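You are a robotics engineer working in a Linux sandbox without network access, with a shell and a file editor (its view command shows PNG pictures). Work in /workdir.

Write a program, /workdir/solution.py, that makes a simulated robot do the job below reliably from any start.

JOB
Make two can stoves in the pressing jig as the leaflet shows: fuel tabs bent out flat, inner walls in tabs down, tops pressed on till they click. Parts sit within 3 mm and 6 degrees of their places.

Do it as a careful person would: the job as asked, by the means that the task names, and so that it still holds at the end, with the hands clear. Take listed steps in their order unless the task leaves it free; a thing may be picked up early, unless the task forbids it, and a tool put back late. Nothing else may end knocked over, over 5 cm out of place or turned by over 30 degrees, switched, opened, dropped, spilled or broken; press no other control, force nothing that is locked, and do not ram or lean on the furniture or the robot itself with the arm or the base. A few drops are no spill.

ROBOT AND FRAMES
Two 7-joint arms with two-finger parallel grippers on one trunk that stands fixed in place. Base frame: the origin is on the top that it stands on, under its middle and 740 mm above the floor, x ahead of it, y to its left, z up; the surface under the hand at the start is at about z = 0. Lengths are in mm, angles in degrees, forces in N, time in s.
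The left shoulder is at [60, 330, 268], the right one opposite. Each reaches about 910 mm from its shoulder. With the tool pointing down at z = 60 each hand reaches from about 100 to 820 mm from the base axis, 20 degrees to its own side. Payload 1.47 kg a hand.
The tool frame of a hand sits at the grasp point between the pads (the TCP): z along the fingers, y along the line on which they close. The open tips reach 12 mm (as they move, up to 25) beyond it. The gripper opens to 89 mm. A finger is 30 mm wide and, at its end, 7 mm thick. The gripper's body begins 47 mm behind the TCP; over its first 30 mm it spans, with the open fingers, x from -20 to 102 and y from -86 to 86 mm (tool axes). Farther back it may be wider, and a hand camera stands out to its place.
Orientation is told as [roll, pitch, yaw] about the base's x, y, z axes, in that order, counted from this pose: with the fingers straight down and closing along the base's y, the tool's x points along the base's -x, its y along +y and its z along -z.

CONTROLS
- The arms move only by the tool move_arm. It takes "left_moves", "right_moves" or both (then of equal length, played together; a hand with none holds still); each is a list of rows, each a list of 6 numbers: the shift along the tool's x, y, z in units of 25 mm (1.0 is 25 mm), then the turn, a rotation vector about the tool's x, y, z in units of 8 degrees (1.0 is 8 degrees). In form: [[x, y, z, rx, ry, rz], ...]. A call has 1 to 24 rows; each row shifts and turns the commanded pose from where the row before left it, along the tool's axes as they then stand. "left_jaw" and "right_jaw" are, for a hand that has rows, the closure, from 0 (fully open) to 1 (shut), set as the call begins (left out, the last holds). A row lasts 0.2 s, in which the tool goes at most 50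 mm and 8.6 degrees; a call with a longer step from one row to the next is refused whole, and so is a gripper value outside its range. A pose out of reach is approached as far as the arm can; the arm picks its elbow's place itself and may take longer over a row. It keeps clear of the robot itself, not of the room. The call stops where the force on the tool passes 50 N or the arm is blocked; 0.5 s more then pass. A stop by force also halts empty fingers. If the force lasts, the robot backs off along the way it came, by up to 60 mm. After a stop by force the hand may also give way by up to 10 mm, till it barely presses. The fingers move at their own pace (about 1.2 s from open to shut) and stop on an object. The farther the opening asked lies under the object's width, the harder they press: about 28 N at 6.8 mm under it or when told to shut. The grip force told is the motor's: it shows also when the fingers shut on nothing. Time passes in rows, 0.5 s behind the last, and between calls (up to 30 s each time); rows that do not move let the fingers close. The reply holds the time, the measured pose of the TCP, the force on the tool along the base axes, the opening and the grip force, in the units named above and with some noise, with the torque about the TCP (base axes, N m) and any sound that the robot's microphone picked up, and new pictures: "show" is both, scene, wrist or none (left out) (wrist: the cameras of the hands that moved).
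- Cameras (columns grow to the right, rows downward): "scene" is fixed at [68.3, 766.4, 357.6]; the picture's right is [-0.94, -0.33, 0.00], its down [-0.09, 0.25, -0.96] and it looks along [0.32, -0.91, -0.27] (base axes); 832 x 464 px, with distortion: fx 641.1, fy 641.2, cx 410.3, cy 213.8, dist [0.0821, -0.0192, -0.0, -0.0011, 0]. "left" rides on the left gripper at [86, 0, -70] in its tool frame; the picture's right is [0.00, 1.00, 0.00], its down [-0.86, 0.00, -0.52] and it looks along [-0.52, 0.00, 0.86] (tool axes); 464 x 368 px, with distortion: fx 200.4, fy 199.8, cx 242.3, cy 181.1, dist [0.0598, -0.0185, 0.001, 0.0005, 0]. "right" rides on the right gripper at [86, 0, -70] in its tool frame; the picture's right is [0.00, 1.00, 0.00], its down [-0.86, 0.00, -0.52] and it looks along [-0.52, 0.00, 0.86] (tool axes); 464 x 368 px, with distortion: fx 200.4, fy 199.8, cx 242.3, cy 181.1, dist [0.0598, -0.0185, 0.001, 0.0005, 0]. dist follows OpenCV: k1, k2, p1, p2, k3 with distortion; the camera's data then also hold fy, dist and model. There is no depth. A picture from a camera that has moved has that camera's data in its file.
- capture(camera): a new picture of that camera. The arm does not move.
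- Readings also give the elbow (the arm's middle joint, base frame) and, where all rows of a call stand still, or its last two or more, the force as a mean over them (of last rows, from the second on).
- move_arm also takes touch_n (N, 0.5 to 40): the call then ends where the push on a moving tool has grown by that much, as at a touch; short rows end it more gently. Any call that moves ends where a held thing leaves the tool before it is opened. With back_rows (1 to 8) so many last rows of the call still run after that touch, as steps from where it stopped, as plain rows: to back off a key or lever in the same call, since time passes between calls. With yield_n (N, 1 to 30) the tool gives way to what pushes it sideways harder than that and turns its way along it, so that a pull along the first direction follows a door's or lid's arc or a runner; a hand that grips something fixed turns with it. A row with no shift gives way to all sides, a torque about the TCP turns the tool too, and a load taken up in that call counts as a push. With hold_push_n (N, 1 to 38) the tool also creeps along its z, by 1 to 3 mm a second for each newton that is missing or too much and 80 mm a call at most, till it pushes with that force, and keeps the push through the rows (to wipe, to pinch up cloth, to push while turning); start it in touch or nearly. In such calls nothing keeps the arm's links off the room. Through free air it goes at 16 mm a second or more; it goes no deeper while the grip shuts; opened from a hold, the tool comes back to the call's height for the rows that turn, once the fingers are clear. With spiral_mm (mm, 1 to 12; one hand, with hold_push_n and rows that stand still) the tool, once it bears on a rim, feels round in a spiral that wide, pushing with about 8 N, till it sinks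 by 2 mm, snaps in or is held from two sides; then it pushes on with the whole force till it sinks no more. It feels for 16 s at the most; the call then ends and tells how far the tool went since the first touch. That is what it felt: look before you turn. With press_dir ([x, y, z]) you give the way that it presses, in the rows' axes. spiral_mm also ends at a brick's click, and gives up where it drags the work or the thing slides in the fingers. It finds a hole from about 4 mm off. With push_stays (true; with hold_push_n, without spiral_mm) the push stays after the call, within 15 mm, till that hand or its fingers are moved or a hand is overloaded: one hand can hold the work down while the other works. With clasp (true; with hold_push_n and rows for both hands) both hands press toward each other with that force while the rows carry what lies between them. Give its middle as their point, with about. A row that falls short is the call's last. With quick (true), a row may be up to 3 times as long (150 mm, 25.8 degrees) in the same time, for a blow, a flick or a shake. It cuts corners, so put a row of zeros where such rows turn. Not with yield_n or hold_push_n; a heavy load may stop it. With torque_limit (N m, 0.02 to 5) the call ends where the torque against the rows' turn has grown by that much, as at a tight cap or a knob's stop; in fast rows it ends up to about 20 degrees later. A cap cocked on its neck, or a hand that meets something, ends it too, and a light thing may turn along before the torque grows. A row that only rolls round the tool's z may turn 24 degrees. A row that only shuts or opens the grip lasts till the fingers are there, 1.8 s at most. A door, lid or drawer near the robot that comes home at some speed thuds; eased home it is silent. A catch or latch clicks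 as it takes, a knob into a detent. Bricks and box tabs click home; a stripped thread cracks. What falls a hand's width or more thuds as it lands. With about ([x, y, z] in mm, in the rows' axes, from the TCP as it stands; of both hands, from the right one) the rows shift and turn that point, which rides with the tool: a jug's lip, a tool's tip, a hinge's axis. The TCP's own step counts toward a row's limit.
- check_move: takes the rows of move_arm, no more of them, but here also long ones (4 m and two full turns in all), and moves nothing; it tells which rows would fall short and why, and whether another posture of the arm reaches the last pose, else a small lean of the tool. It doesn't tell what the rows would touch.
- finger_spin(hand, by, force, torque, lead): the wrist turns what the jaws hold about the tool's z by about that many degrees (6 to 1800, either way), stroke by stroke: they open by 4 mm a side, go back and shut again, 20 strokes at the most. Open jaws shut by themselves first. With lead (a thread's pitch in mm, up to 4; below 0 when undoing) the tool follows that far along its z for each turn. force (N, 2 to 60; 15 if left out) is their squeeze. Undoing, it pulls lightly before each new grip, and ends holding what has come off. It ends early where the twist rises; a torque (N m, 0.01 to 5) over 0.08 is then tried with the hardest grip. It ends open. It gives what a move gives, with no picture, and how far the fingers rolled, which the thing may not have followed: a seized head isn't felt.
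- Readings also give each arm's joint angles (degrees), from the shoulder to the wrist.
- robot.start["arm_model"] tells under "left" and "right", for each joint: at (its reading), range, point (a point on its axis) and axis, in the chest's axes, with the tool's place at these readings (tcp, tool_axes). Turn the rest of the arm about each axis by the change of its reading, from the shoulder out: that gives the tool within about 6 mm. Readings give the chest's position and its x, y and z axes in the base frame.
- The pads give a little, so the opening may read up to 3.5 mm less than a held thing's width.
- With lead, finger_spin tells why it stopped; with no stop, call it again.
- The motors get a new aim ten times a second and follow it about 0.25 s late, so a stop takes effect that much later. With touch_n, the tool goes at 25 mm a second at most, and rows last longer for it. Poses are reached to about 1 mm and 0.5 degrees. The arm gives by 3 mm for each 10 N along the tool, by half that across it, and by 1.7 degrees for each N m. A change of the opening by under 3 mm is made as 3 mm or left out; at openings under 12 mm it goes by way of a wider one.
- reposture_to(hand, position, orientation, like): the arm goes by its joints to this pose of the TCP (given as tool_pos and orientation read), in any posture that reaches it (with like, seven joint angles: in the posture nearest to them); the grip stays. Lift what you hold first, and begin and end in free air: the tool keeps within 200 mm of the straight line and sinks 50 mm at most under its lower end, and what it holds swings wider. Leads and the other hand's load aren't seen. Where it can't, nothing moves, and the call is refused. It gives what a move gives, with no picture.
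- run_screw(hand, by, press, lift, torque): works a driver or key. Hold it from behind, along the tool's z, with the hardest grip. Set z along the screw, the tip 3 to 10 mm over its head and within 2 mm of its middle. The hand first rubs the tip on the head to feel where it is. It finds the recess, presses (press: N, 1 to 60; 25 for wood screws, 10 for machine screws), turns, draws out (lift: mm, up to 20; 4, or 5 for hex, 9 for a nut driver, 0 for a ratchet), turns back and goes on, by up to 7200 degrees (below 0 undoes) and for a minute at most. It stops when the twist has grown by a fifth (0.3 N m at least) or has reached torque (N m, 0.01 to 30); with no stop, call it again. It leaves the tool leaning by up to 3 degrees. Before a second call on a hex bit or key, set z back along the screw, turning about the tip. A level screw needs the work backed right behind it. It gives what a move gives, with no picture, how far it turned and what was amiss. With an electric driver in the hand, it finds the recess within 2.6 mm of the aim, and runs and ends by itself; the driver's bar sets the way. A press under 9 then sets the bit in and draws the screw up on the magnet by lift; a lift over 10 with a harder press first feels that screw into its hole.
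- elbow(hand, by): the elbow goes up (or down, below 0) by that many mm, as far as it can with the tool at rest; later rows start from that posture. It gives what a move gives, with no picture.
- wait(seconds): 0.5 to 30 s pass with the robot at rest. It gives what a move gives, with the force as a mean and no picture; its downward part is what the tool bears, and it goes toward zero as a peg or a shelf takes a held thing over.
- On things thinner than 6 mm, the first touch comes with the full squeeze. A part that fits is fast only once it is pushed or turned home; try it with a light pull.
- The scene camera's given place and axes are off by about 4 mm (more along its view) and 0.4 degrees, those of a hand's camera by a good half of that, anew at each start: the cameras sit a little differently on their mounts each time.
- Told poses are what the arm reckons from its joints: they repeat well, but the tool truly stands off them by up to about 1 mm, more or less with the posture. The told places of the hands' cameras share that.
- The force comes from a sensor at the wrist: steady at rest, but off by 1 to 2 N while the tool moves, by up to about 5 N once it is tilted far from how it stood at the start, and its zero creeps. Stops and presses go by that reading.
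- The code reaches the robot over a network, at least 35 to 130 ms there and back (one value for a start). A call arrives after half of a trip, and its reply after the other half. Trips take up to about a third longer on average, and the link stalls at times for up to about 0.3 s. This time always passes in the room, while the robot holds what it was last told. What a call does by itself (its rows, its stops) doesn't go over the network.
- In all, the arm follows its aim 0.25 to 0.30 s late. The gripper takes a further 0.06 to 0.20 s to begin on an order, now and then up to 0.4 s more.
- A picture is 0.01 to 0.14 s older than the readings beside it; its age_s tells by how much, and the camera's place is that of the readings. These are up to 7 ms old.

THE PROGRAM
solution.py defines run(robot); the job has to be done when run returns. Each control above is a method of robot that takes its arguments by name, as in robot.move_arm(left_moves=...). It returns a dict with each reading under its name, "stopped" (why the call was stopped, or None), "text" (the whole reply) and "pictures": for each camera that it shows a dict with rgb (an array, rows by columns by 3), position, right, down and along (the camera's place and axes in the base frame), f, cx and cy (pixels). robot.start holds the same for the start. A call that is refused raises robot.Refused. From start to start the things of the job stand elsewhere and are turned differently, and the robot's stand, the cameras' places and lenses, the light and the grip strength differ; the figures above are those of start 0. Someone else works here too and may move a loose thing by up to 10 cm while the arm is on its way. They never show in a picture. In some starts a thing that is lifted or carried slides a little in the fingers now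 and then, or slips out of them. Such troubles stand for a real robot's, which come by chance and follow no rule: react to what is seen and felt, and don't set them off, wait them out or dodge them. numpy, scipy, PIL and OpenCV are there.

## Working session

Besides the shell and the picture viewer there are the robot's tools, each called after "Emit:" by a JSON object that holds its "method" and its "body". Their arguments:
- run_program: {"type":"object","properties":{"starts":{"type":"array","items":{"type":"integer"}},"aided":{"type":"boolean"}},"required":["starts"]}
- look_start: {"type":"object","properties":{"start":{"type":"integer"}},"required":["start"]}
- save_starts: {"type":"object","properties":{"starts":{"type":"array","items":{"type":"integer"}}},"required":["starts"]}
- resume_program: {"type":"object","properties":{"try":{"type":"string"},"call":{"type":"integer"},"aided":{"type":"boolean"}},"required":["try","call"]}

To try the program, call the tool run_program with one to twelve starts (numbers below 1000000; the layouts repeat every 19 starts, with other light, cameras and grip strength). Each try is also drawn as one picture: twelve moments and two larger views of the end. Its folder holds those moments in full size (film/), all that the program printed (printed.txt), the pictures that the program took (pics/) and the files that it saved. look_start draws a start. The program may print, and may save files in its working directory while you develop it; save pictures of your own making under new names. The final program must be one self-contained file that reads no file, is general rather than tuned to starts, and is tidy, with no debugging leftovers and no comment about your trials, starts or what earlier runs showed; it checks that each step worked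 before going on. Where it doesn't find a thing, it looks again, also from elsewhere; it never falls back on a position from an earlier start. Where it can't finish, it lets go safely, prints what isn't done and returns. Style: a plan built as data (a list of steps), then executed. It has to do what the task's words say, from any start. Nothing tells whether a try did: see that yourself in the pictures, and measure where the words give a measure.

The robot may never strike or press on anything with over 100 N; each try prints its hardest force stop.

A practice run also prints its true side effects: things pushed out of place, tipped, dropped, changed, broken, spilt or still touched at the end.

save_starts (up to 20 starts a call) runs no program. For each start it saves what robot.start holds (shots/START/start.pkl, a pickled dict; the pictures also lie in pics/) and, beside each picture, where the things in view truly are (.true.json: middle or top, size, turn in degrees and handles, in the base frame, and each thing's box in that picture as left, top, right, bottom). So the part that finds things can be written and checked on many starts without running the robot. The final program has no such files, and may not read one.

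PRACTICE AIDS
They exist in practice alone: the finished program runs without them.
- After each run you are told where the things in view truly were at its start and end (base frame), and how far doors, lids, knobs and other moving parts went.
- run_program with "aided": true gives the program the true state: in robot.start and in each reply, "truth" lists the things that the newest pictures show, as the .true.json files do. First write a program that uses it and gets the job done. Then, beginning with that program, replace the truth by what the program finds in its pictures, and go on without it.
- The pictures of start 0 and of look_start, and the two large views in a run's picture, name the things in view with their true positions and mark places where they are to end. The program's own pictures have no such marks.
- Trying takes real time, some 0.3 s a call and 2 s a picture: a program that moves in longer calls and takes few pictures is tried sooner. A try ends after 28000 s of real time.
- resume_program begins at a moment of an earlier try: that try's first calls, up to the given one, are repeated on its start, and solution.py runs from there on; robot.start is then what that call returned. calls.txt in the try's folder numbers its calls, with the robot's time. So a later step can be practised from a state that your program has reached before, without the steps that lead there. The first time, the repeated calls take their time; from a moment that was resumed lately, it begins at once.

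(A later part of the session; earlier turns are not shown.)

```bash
    def wall_pose(self, wall, over, up, lean):
        """The wall's pose, leaning away from the jig, with its rim at the next tab so far over the edge and above it."""
        tilt = turn(np.cross(self.inward, UP), lean)
        axis, outward = tilt @ -UP, tilt @ self.inward
        middle = self.point + over * self.inward + up * UP - (axis * wall.shape.height + outward * wall.shape.width) / 2
        return middle, frame(axis, outward) @ turn(UP, -120 * wall.flat_tabs)

    def worth(self, cell, arm, wall, in_tool):
        """How well an arm works here with a wall in each of these holds."""
        poses = []
        for over, up, lean in ((3, 70, BENDING_LEAN), (0, -6, BENDING_LEAN), (-2, -7, 0)):
            middle, axes = self.wall_pose(wall, over, up, lean)
            R = axes @ np.swapaxes(in_tool[1], 1, 2)
            poses.append((middle - (R @ in_tool[0][..., None])[..., 0], R))
        margin = arm.ease(*poses)[0]
        room = np.min([cell.room(None, p + 12 * UP, R, hand_points(wall.shape.width), wall) for p, R in poses], 0)
        return np.where((margin > 5) & (room > 4), np.minimum(margin, 30) / 2 + 10 * (self.inward[0] > 0), -np.inf)


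def open_tab(arm, edge):
    """Pushes the leaning wall down till the edge slides off its rim onto the tab and bends it most of the way.

    Gives the wall's reckoned overhang when it touches the jig's side.
    """
    def tool_place(over, up):
        return arm.pose_for(*edge.wall_pose(arm.held, over, up, BENDING_LEAN))[0]

    arm.settle(tool_place(3, 4))
    arm.tare()
    shift, push, slid_at, last_up, last_force = -3 * UP, 9.0, None, np.inf, 0.0
    for count in range(50):
        at, force = arm.nudge(shift)
        over, up = (at - tool_place(0, 0)) @ np.array([edge.inward, UP]).T
        if slid_at is None and last_force > 5 and up < last_up - 1.5:
            slid_at = last_up
        if slid_at is not None and up < slid_at - 4.8:
            return over
        if up < -13 or abs(over) > 8:
            break
        last_up, last_force, push = up, force[2], min(push + 0.3 * (count > 16), 16)
        down = np.clip((push - force[2]) * 0.35, -1, 1.5 if slid_at is None else 0.8)
        out = np.clip((-force @ edge.inward - (0.2 if slid_at is None else 1.0)) * 0.4, -0.7, 0.7)
        shift = -down * UP - out * edge.inward
    raise Trouble("the jig's edge did not catch the tab")


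def flatten_tab(arm, edge, over):
    """Lowers the upright wall beside the jig till the opened tab lies flat on the jig's top."""
    def tool_pose(over, up, lean=0):
        return arm.pose_for(*edge.wall_pose(arm.held, over, up, lean))

    arm.move(*tool_pose(over - 1, 12, BENDING_LEAN), step=6)
    arm.move(*tool_pose(over + 6, 12))
    arm.settle(*tool_pose(over + 6, 4))
    arm.tare()
    if not arm.feel_down(tool_pose(0, -4)[0][2], 1.5):
        raise Trouble("the wall's rim did not meet the jig")
    rim = arm.pose()[0][2] - tool_pose(0, 0)[0][2]
    arm.move(*tool_pose(over + 6, rim + 2))
    arm.settle(*tool_pose(over + rim * np.sin(np.radians(BENDING_LEAN)) - 1.7, rim + 1.5))
    shift, hardest = -3 * UP, 0.0
    for _ in range(24):
        at, force = arm.nudge(shift)
        depth, hardest, shift = tool_pose(0, rim)[0][2] - at[2], max(hardest, force[2]), -0.7 * UP
        if depth > 6.0 or force[2] > (14 if depth > 2 else 7):
            break
    arm.move(arm.aim[0] + 30 * UP, step=8)
    if depth < 5.5 or hardest < 1.5:
        raise Trouble(f"the tab was not pressed flat ({depth:.1f} mm, {hardest:.0f} N)")


def press(arm, place, most, done):
    """Presses on a place with the shut fingers, harder and harder, till done() or up to a force."""
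    cell = arm.cell
    R = tool_axes(np.arange(0, 360, 15))
    p = np.tile(place + reach_of_tips(0) * UP, (len(R), 1))
    margin, q = arm.ease((arm.raised(p, R), R), (p, R))
    best = np.argmax(np.minimum(margin, 40) - arm.joint_way(q) / 15 + cell.random.random(len(R)))
    arm.set_jaws(0)
    arm.go(p[best] + 25 * UP, R[best])
    if not arm.settle(p[best] + 5 * UP, touch=4):
        arm.move(arm.aim[0] + 3 * UP, rest=2)
    arm.tare()
    for _ in range(60):
        force = arm.force()
        if done() or force[2] > most or arm.pose()[0][2] < p[best, 2] - 8:
            break
        sideways = np.linalg.norm(force[:2])
        arm.nudge(give_way(force) - (0.0 if sideways > 3 else 1.0) * UP)
    push = arm.force()[2]
    while arm.force()[2] > 4 and arm.aim[0][2] < p[best, 2] + 15:
        arm.nudge(give_way(arm.force()) + 2 * UP)
    arm.move(p[best] + APPROACH * UP, step=12)
    return push


E
cat > src/g_steps.py <<'E'
def survey_table(cell):
    """Finds the jig, calibrates both hand cameras on it, and finds the six parts."""
    views = cell.survey()
    if cell.jig is None:
        jig = Jig.search(views)
        if jig is None:
            raise Trouble("the jig is not in sight")
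        cell.jig = jig
        for arm in cell.arms[::-1]:
            own = arm.look_at(jig.point(0, 0, JIG_Z), 4, 185, all_round=True)
            if len(own) < 3 or not jig.refit(own, (12, 8, 5, 3, 2, 2, 2), 10, calibrate=True):
                cell.jig = None
                raise Trouble("the jig's outline does not fit the pictures")
    cell.take_stock([(colour, kind) for colour in COLOURS for kind in SHAPES], views)
    for part in cell.parts.values():
        part.fresh = False


def seat_of(cell, part):
    return level(cell.jig.well(part.colour), SEAT_Z[part.kind])


def is_seated(cell, part):
    return np.linalg.norm(part.middle - seat_of(cell, part)) < 3 and angle_between(part.upper_axis, UP) < 5


def bring_to_seat(cell, arm, height):
    """Holds the part so far over its seat, aiming by a last look at the jig."""
    part = arm.held
    carry_over(cell, arm, seat_of(cell, part), -UP if part.shape.tube else UP, height + 35)
    view = arm.picture()
    for thing in cell.parts.values():
        view.cover(thing.middle + thing.shape.rings(12) @ thing.axes.T)
    cell.jig.refit([view], spread=1.5)
    hold_over(arm, seat_of(cell, part) + (height + 35) * UP)
    hold_over(arm, seat_of(cell, part) + height * UP)


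def seat_bottom(cell, colour):
    bottom = stand(cell, colour, "bottom", UP)
    arm = pick_up(cell, bottom, grips_from_above(bottom, (13, 9.5, 6.5)))
    bring_to_seat(cell, arm, 14)
    lower_part(arm, SEAT_Z["bottom"] - 4, 8, 1.2)
    if bottom.middle[2] > SEAT_Z["bottom"] + 4:
        raise Trouble(f"the {bottom} does not go into its well")
    release(arm)
    if not cell.measure(bottom, JIG_Z + 3) or not is_seated(cell, bottom):
        raise Trouble(f"the {bottom} is not seated in its well")


def turn_wall_over(cell, colour):
    stand(cell, colour, "wall", -UP).fresh = True


def bend_tab(cell, colour, number):
    def suits(arm, p, R):
        hold = ((wall.middle - p)[:, None] @ R)[:, 0], np.swapaxes(R, 1, 2) @ wall.axes
        return np.max([Edge.of(cell.jig, side).worth(cell, arm, wall, hold) for side in (-1, 1)], 0)

    wall = stand(cell, colour, "wall", -UP)
    arm = pick_up(cell, wall, grips_from_above(wall, (BENDING_DEPTH,), wall.tab(number)), suits)
    hold = wall.in_tool[0][None], wall.in_tool[1][None]
    side = max((-1, 1), key=lambda side: Edge.of(cell.jig, side).worth(cell, arm, wall, hold)[0])
    arm.go(*arm.pose_for(*Edge.of(cell.jig, side).wall_pose(wall, 3, 30, BENDING_LEAN)))
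    edge = Edge.of(cell.jig, side)
    flatten_tab(arm, edge, open_tab(arm, edge))
    wall.flat_tabs = number + 1
    set_down(cell, arm, -UP)
    cell.measure(wall)


def insert_wall(cell, colour):
    wall, bottom = stand(cell, colour, "wall", -UP), cell.parts[colour, "bottom"]
    arm = pick_up(cell, wall, grips_from_above(wall, (9,)))
    bring_to_seat(cell, arm, 25)
    if lower_part(arm, SEAT_Z["wall"] + 15, 1.5):
        raise Trouble(f"a tab of the {wall} stands on the rim of the {bottom}")
    lower_part(arm, SEAT_Z["wall"] + 6, 1.5, 2.0)
    lower_part(arm, SEAT_Z["wall"] - 3, 2.0)
    if wall.middle[2] > SEAT_Z["wall"] + 3:
        raise Trouble(f"the {wall} does not go down into the {bottom}")
    release(arm)
    cell.measure(wall, 58)


def put_top_on(cell, colour):
    top = stand(cell, colour, "top", UP)
    arm = pick_up(cell, top, grips_from_above(top, (22,)))
    bring_to_seat(cell, arm, 31)
    lower_part(arm, SEAT_Z["top"] + 21, 2.5, 2.0)
    lower_part(arm, SEAT_Z["top"] + 5, 4.0)
    if top.middle[2] > SEAT_Z["top"] + 10:
        raise Trouble(f"the {top} does not go into its bottom")
    cell.clicks = 0
    release(arm)
    top.middle = seat_of(cell, top)
    cell.measure(top, 60)


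def press_top(cell, colour):
    top = cell.parts[colour, "top"]
    arm = min(cell.arms, key=Arm.parked)
    push = press(arm, top.middle + (top.shape.height / 2 - LID_DEPTH) * UP, 42, lambda: cell.clicks)
    if not cell.clicks:
        raise Trouble(f"the {top} did not click under {push:.0f} N")
    cell.measure(top, 60)


PLAN = [("find the jig and the parts", survey_table)]
PLAN += [(f"seat the {colour} bottom in its well", seat_bottom, colour) for colour in COLOURS]
for colour in COLOURS:
    PLAN += [(f"turn the {colour} wall tabs down", turn_wall_over, colour)]
    PLAN += [(f"bend tab {number + 1} of the {colour} wall flat", bend_tab, colour, number) for number in range(3)]
PLAN += [(f"put the {colour} wall into its bottom", insert_wall, colour) for colour in COLOURS]
for colour in COLOURS:
    PLAN += [(f"put the {colour} top on", put_top_on, colour), (f"press the {colour} top till it clicks", press_top, colour)]


def free_hands(cell):
    """Lifts both hands clear, and stands on the board what they hold."""
    for arm in cell.arms:
        arm.aim = arm.pose()
        arm.rise()
    for arm in cell.arms:
        if arm.held:
            set_down(cell, arm, UP * np.sign(arm.held.axis @ -arm.aim[1][:, 2]))


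def run(robot):
    cell = Cell(robot)
    for index, (words, step, *arguments) in enumerate(PLAN):
        for _ in range(ATTEMPTS):
            try:
                step(cell, *arguments)
                break
            except Trouble as trouble:
                print(f"Trouble at '{words}': {trouble}")
                free_hands(cell)
        else:
            print("Not done:", "; ".join(entry[0] for entry in PLAN[index:]))
            break
    for arm in cell.arms:
        arm.park()
E
python3 - <<'E'
s=open('src/a_base.py').read()
s=s.replace('''MAP_CELL = 4
''','''APPROACH = 50.0
ATTEMPTS = 4

# The heights of the parts' middles in a finished stove, and how the wall is held to bend a tab.
SEAT_Z, LID_DEPTH = {"bottom": 42.5, "wall": 48.0, "top": 57.0}, 4.4
BENDING_DEPTH, BENDING_LEAN = 25.0, 28.0

SURVEY_PLACES = (((380, 400), (290, 280), (400, 150), (280, 20)), ((300, 440), (400, 300), (260, 170), (400, 40)))
LEAST_MATCH, LEAST_OUTLINE = 100.0, 0.42
MAP_CELL = 4
''')
open('src/a_base.py','w').write(s)
s=open('src/b_arm.py').read()
old=s[s.index("    def park(self)"):s.index("    def viewpoints(self")]
s=s.replace(old,'''    def parked(self):
        return bool(np.linalg.norm(self.aim[0] - self.parking) < 10)

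    def park(self):
        if not self.parked():
            self.rise()
            self.travel(self.parking, tool_axes(self.side * 90))

''')
s=s.replace('''        self.aim = self.pose()
        self.mount_error''','''        self.aim, self.parking = self.pose(), np.array([320.0, self.side * 480.0, 330.0])
        self.mount_error''')
open('src/b_arm.py','w').write(s)
s=open('src/c_sight.py').read()
s=s.replace('''        if found > 0.55:
            self.middle, self.yaw = level(x), x[2]
            if calibrate:
                views[0].arm.mount_error = x[3:]
        return found
''','''        if found < 0.6:
            return False
        self.middle, self.yaw = level(x), x[2]
        if calibrate:
            views[0].arm.mount_error = x[3:]
        return True
''')
open('src/c_sight.py','w').write(s)
E
cat > build.sh <<'E'
#!/bin/bash
cd /workdir/dev
python3 - "$@" <<'P'
import sys,glob
parts=[open(f).read().strip('\n') for f in sorted(glob.glob('src/*.py'))+sys.argv[1:]]
open('../solution.py','w').write('\n\n\n'.join(parts)+'\n')
P
python3 -m py_compile ../solution.py && wc -l ../solution.py
E
chmod +x build.sh
cat > hooks.py <<'E'
# ---- dev hooks ----
import pickle, time, sys, traceback
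np.set_printoptions(precision=1, suppress=True, linewidth=200)
LOG=open('log.txt','w',buffering=1); DEV={'truth':{},'views':[],'n':0,'step':'','cell':None,'fresh':set()}
def L(*a): print(f"[{DEV['n']}]",*a,file=LOG)
NAME={'bottom':'can bottom','top':'can top','wall':'inner wall'}
def tru(part): return DEV['truth'].get(f'{part.colour} {NAME[part.kind]}')
def tabs(part): return [t['now'] for n,t in sorted(DEV['truth'].items()) if part.colour in n and 'tab' in n] if part.kind=='wall' else ''
def cmp(part):
    t=tru(part)
    s=f"{part} at {part.middle} tilt {angle_between(part.axis,UP):.1f}"
    if not t: return s
    s+=f" | err {part.middle-t['centre']} true tilt {t['tilt']}"+('' if t['name'] in DEV['fresh'] else ' STALE')
    if part.kind=='wall' and abs(part.axis[2])>.8: s+=f" az err {(bearing(part.axes[:,0])-t['yaw']+98.6*np.sign(part.axis[2])+60)%120-60:.0f} tabs {tabs(part)}"
    return s
def wrap(owner,name):
    def deco(f):
        if owner is None: old=globals()[name]; globals()[name]=lambda *a,**k:f(old,*a,**k)
        else: old=getattr(owner,name); setattr(owner,name,lambda *a,**k:f(old,*a,**k))
    return deco
class Spy:
    def __init__(s,r): s.r=r; s.start=r.start; s.Refused=r.Refused
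    def __getattr__(s,name):
        def f(**kw):
            try: rep=getattr(s.r,name)(**kw)
            except s.Refused as e: L('REFUSED',name,kw.get('hand'),np.array(kw.get('position',0)),np.array(kw.get('like',0)),e); raise
            DEV['n']+=1
            if rep.get('truth'):
                DEV['fresh']={t['name'] for t in rep['truth']}
                for t in rep['truth']: DEV['truth'][t['name']]=t
            if rep.get('stopped'): L('STOP',name,rep['stopped'],[rep[h+'_width'] for h in('left','right')])
            if rep.get('heard'): L('HEARD',rep['heard'])
            return rep
        return f
@wrap(View,'__init__')
def _(old,s,pic,arm,pose,opening):
    old(s,pic,arm,pose,opening); c=arm.cell; s.n=DEV['n']
    DEV['views'].append({'n':DEV['n'],'jpg':cv2.imencode('.png',pic['rgb'])[1],'pic':{k:v for k,v in pic.items() if k!='rgb'},'arm':arm.name,'pose':pose,'opening':opening,'step':DEV['step'],'truth':dict(DEV['truth']),'fresh':DEV['fresh'],
      'mount':arm.mount_error,'wood':arm.wood_tint,'jig':c.jig and (c.jig.middle,c.jig.yaw,c.jig.green_side),'held':arm.held and str(arm.held),'parts':{k:dict(vars(p)) for k,p in c.parts.items()}})
@wrap(Jig,'refit')
def _(old,s,views,*a,**k):
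    m=s.middle; r=old(s,views,*a,**k); t=DEV['truth'].get('pressing jig')
    L('jig',r,len(views),views[0].arm.name,'shift',(s.middle-m)[:2],'err',t and (s.middle-t['centre'])[:2],f'yaw {s.yaw:.2f}',views[0].arm.mount_error if k.get('calibrate') else ''); return r
@wrap(Part,'refit')
def _(old,s,views,*a,**k):
    r=old(s,views,*a,**k)
    if not(a and a[0]==(2,2)): L(f'  refit {len(views)} found {r:.2f}',cmp(s))
    return r
@wrap(Cell,'recognise')
def _(old,s,place): r=old(s,place); L('recognise',place,r and cmp(r)); return r
@wrap(Cell,'measure')
def _(old,s,p,*a):
    r=old(s,p,*a); x=''
    if r and p.kind=='wall': x=[p.tab_signs(r,an)[::40].round(2).tolist() for an in(25,60,90)]
    L('measure',bool(r),cmp(p),x); return r
@wrap(Cell,'survey')
def _(old,s): L('SURVEY'); return old(s)
@wrap(Arm,'take_hold')
def _(old,s,p): old(s,p); L('hold',s.name,str(p),s.opening(),'rpy',tool_angles(s.aim[1]),p.in_tool[0],s.reading('joint angles'))
@wrap(Arm,'nudge')
def _(old,s,sh):
    at,f=old(s,sh); L('   nudge',sh,'at',at,'F',f,'M',(s.reading('moment')*1000).round(),s.held and s.held.middle); return at,f
@wrap(None,'check_in_hand')
def _(old,arm):
    old(arm); v=arm.picture(); L('in hand',cmp(arm.held)); replace(arm.held).refit([v],(4,3,2),(2,2,2,4,4))
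@wrap(None,'open_tab')
def _(old,arm,e): arm.picture(); L('before ramp',cmp(arm.held)); r=old(arm,e); L('over',r); return r
@wrap(None,'hold_over')
def _(old,arm,m): old(arm,m); L('held over',arm.held.middle,'last seen',tru(arm.held) and tru(arm.held)['centre'])
@wrap(Arm,'picture')
def _(old,s):
    v=old(s)
    if s.held: L('pic with',cmp(s.held))
    return v
def _step(words,f):
    def g(cell,*a):
        DEV['step']=words; L('=====',words,cell.readings['clock'])
        try: return f(cell,*a)
        except Trouble as e: L('TROUBLE',e); raise
    return g
PLAN=[(w,_step(w,f),*a) for w,f,*a in PLAN]
@wrap(None,'run')
def _(old,robot):
    try: old(Spy(robot))
    except Exception: L(traceback.format_exc()); raise
    finally: pickle.dump(DEV['views'],open('views.pkl','wb')); L('END',time.process_time())
E
./build.sh hooks.py; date
```

```text
1494 ../solution.py
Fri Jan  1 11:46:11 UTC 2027
```

Emit:
{"method": "run_program", "body": {"starts": [1], "aided": true}}

```text
start 1: the program crashed; ended at 943 s after 702 calls; force stops 0; side effects: slim wall yellow is still touched; picture: runs/027_start1/film.png
truly, at the start (base frame, mm): green can bottom middle [441.0, -251.0, 23.0], turned -166.0 degrees; green inner wall middle [265.0, 85.0, 27.0], turned 90.0 degrees; yellow can bottom middle [439.0, -84.0, 23.0], turned -2.0 degrees; yellow inner wall middle [265.0, -295.0, 27.0], turned 90.0 degrees; green can top middle [345.0, 169.0, 27.0], turned 165.0 degrees; yellow can top middle [335.0, -405.0, 27.0], turned -90.0 degrees; three dot green fuel tab middle [257.0, 105.0, 42.0], turned to 25.0 degrees (shut 0.0, open 90.0); one dot green fuel tab middle [251.0, 68.0, 42.0], turned to 25.0 degrees (shut 0.0, open 90.0); one dot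 yellow fuel tab middle [252.0, -312.0, 42.0], turned to 25.0 degrees (shut 0.0, open 90.0); pressing jig middle [335.0, -105.0, 24.0], turned -90.0 degrees; stove leaflet middle [611.0, -79.0, 133.0], turned -91.0 degrees; stove making board middle [335.0, -105.0, 15.0], turned -90.0 degrees
truly, at the end (base frame, mm): green can bottom middle [333.0, -39.0, 43.0], turned -106.0 degrees; green inner wall middle [395.0, 185.0, 27.0], turned 107.0 degrees; yellow can bottom middle [333.0, -170.0, 43.0], turned -36.0 degrees; green can top middle [301.0, 131.0, 27.0], turned 162.0 degrees; yellow can top middle [335.0, -405.0, 27.0], turned -90.0 degrees; pressing jig middle [333.0, -105.0, 24.0], turned -90.0 degrees; stove making board middle [335.0, -105.0, 15.0], turned -90.0 degrees; stove leaflet middle [611.0, -79.0, 133.0], turned -91.0 degrees; one dot green fuel tab middle [415.0, 172.0, 15.0], turned to 92.4 degrees (shut 0.0, open 90.0); three dot green fuel tab middle [397.0, 209.0, 15.0], turned to 85.3 degrees (shut 0.0, open 90.0); green camp t-shirt middle [596.0, -535.0, 35.0], its own corners (two of the hem, then the upper outer ends) [[677.0, -539.0, 2.0], [601.0, -558.0, 1.0], [580.0, -436.0, 1.0], [657.0, -608.0, 3.0]], the middle of its top edge [504.0, -482.0, 2.0], 17% lying open
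truly, parts that move: three dot green fuel tab turns from 0 (shut) to 90 (open) degrees: 25 at the start, 25 to 85.3 on the way, 85.3 at the end; one dot green fuel tab turns from 0 (shut) to 90 (open) degrees: 25 at the start, 25 to 92.5 on the way, 92.4 at the end; one dot yellow fuel tab turns from 0 (shut) to 90 (open) degrees: 25 at the start, 25 to 25 on the way, 25 at the end; three dot yellow fuel tab turns from 0 (shut) to 90 (open) degrees: 25 at the start, 25 to 25 on the way, 25 at the end; two dot green fuel tab turns from 0 (shut) to 90 (open) degrees: 25 at the start, 25 to 96.7 on the way, 96.7 at the end; two dot yellow fuel tab turns from 0 (shut) to 90 (open) degrees: 25 at the start, 25 to 25 on the way, 25 at the end
Trouble at 'turn the yellow wall tabs down': the left arm cannot bring the yellow wall to its place
Traceback (most recent call last):
  File "solution.py", line 1397, in run
    step(cell, *arguments)
    ~~~~^^^^^^^^^^^^^^^^^^
  File "solution.py", line 1486, in g
    try: return f(cell,*a)
                ~^^^^^^^^^
  File "solution.py", line 1315, in turn_wall_over
    stand(cell, colour, "wall", -UP).fresh = True
    ~~~~~^^^^^^^^^^^^^^^^^^^^^^^^^^^
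  File "solution.py", line 1151, in stand
    set_down(cell, hand_over(cell, giver, BENDING_DEPTH if part.shape.tube else 10), axis)
    ~~~~~~~~^^^^^^^^^^^^^^^^^^^^^^^^^^^^^^^^^^^^^^^^^^^^^^^^^^^^^^^^^^^^^^^^^^^^^^^^^^^^^^
  File "solution.py", line 1097, in set_down
    carry_over(cell, arm, middle, axis, 25)
    ~~~~~~~~~~^^^^^^^^^^^^^^^^^^^^^^^^^^^^^
  File "solution.py", line 1072, in carry_over
    raise Trouble(f"the {arm.name} arm cannot bring the {part} to its place")
<run_path>.Trouble: the left arm cannot bring the yellow wall to its place

During handling of the above exception, another exception occurred:

Traceback (most recent call last):
  File "solution.py", line 1426, in <lambda>
    if owner is None: old=globals()[name]; globals()[name]=lambda *a,**k:f(old,*a,**k)
                                                                         ~^^^^^^^^^^^^
  File "solution.py", line 1492, in _
    try: old(Spy(robot))
         ~~~^^^^^^^^^^^^
  File "solution.py", line 1401, in run
    free_hands(cell)
    ~~~~~~~~~~^^^^^^
  File "solution.py", line 1389, in free_hands
    set_down(cell, arm, UP * np.sign(arm.held.axis @ -arm.aim[1][:, 2]))
    ~~~~~~~~^^^^^^^^^^^^^^^^^^^^^^^^^^^^^^^^^^^^^^^^^^^^^^^^^^^^^^^^^^^^
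  File "solution.py", line 1097, in set_down
    carry_over(cell, arm, middle, axis, 25)
    ~~~~~~~~~~^^^^^^^^^^^^^^^^^^^^^^^^^^^^^
  File "solution.py", line 1072, in carry_over
    raise Trouble(f"the {arm.name} arm cannot bring the {part} to its place")
<run_path>.Trouble: the left arm cannot bring the yellow wall to its place
```

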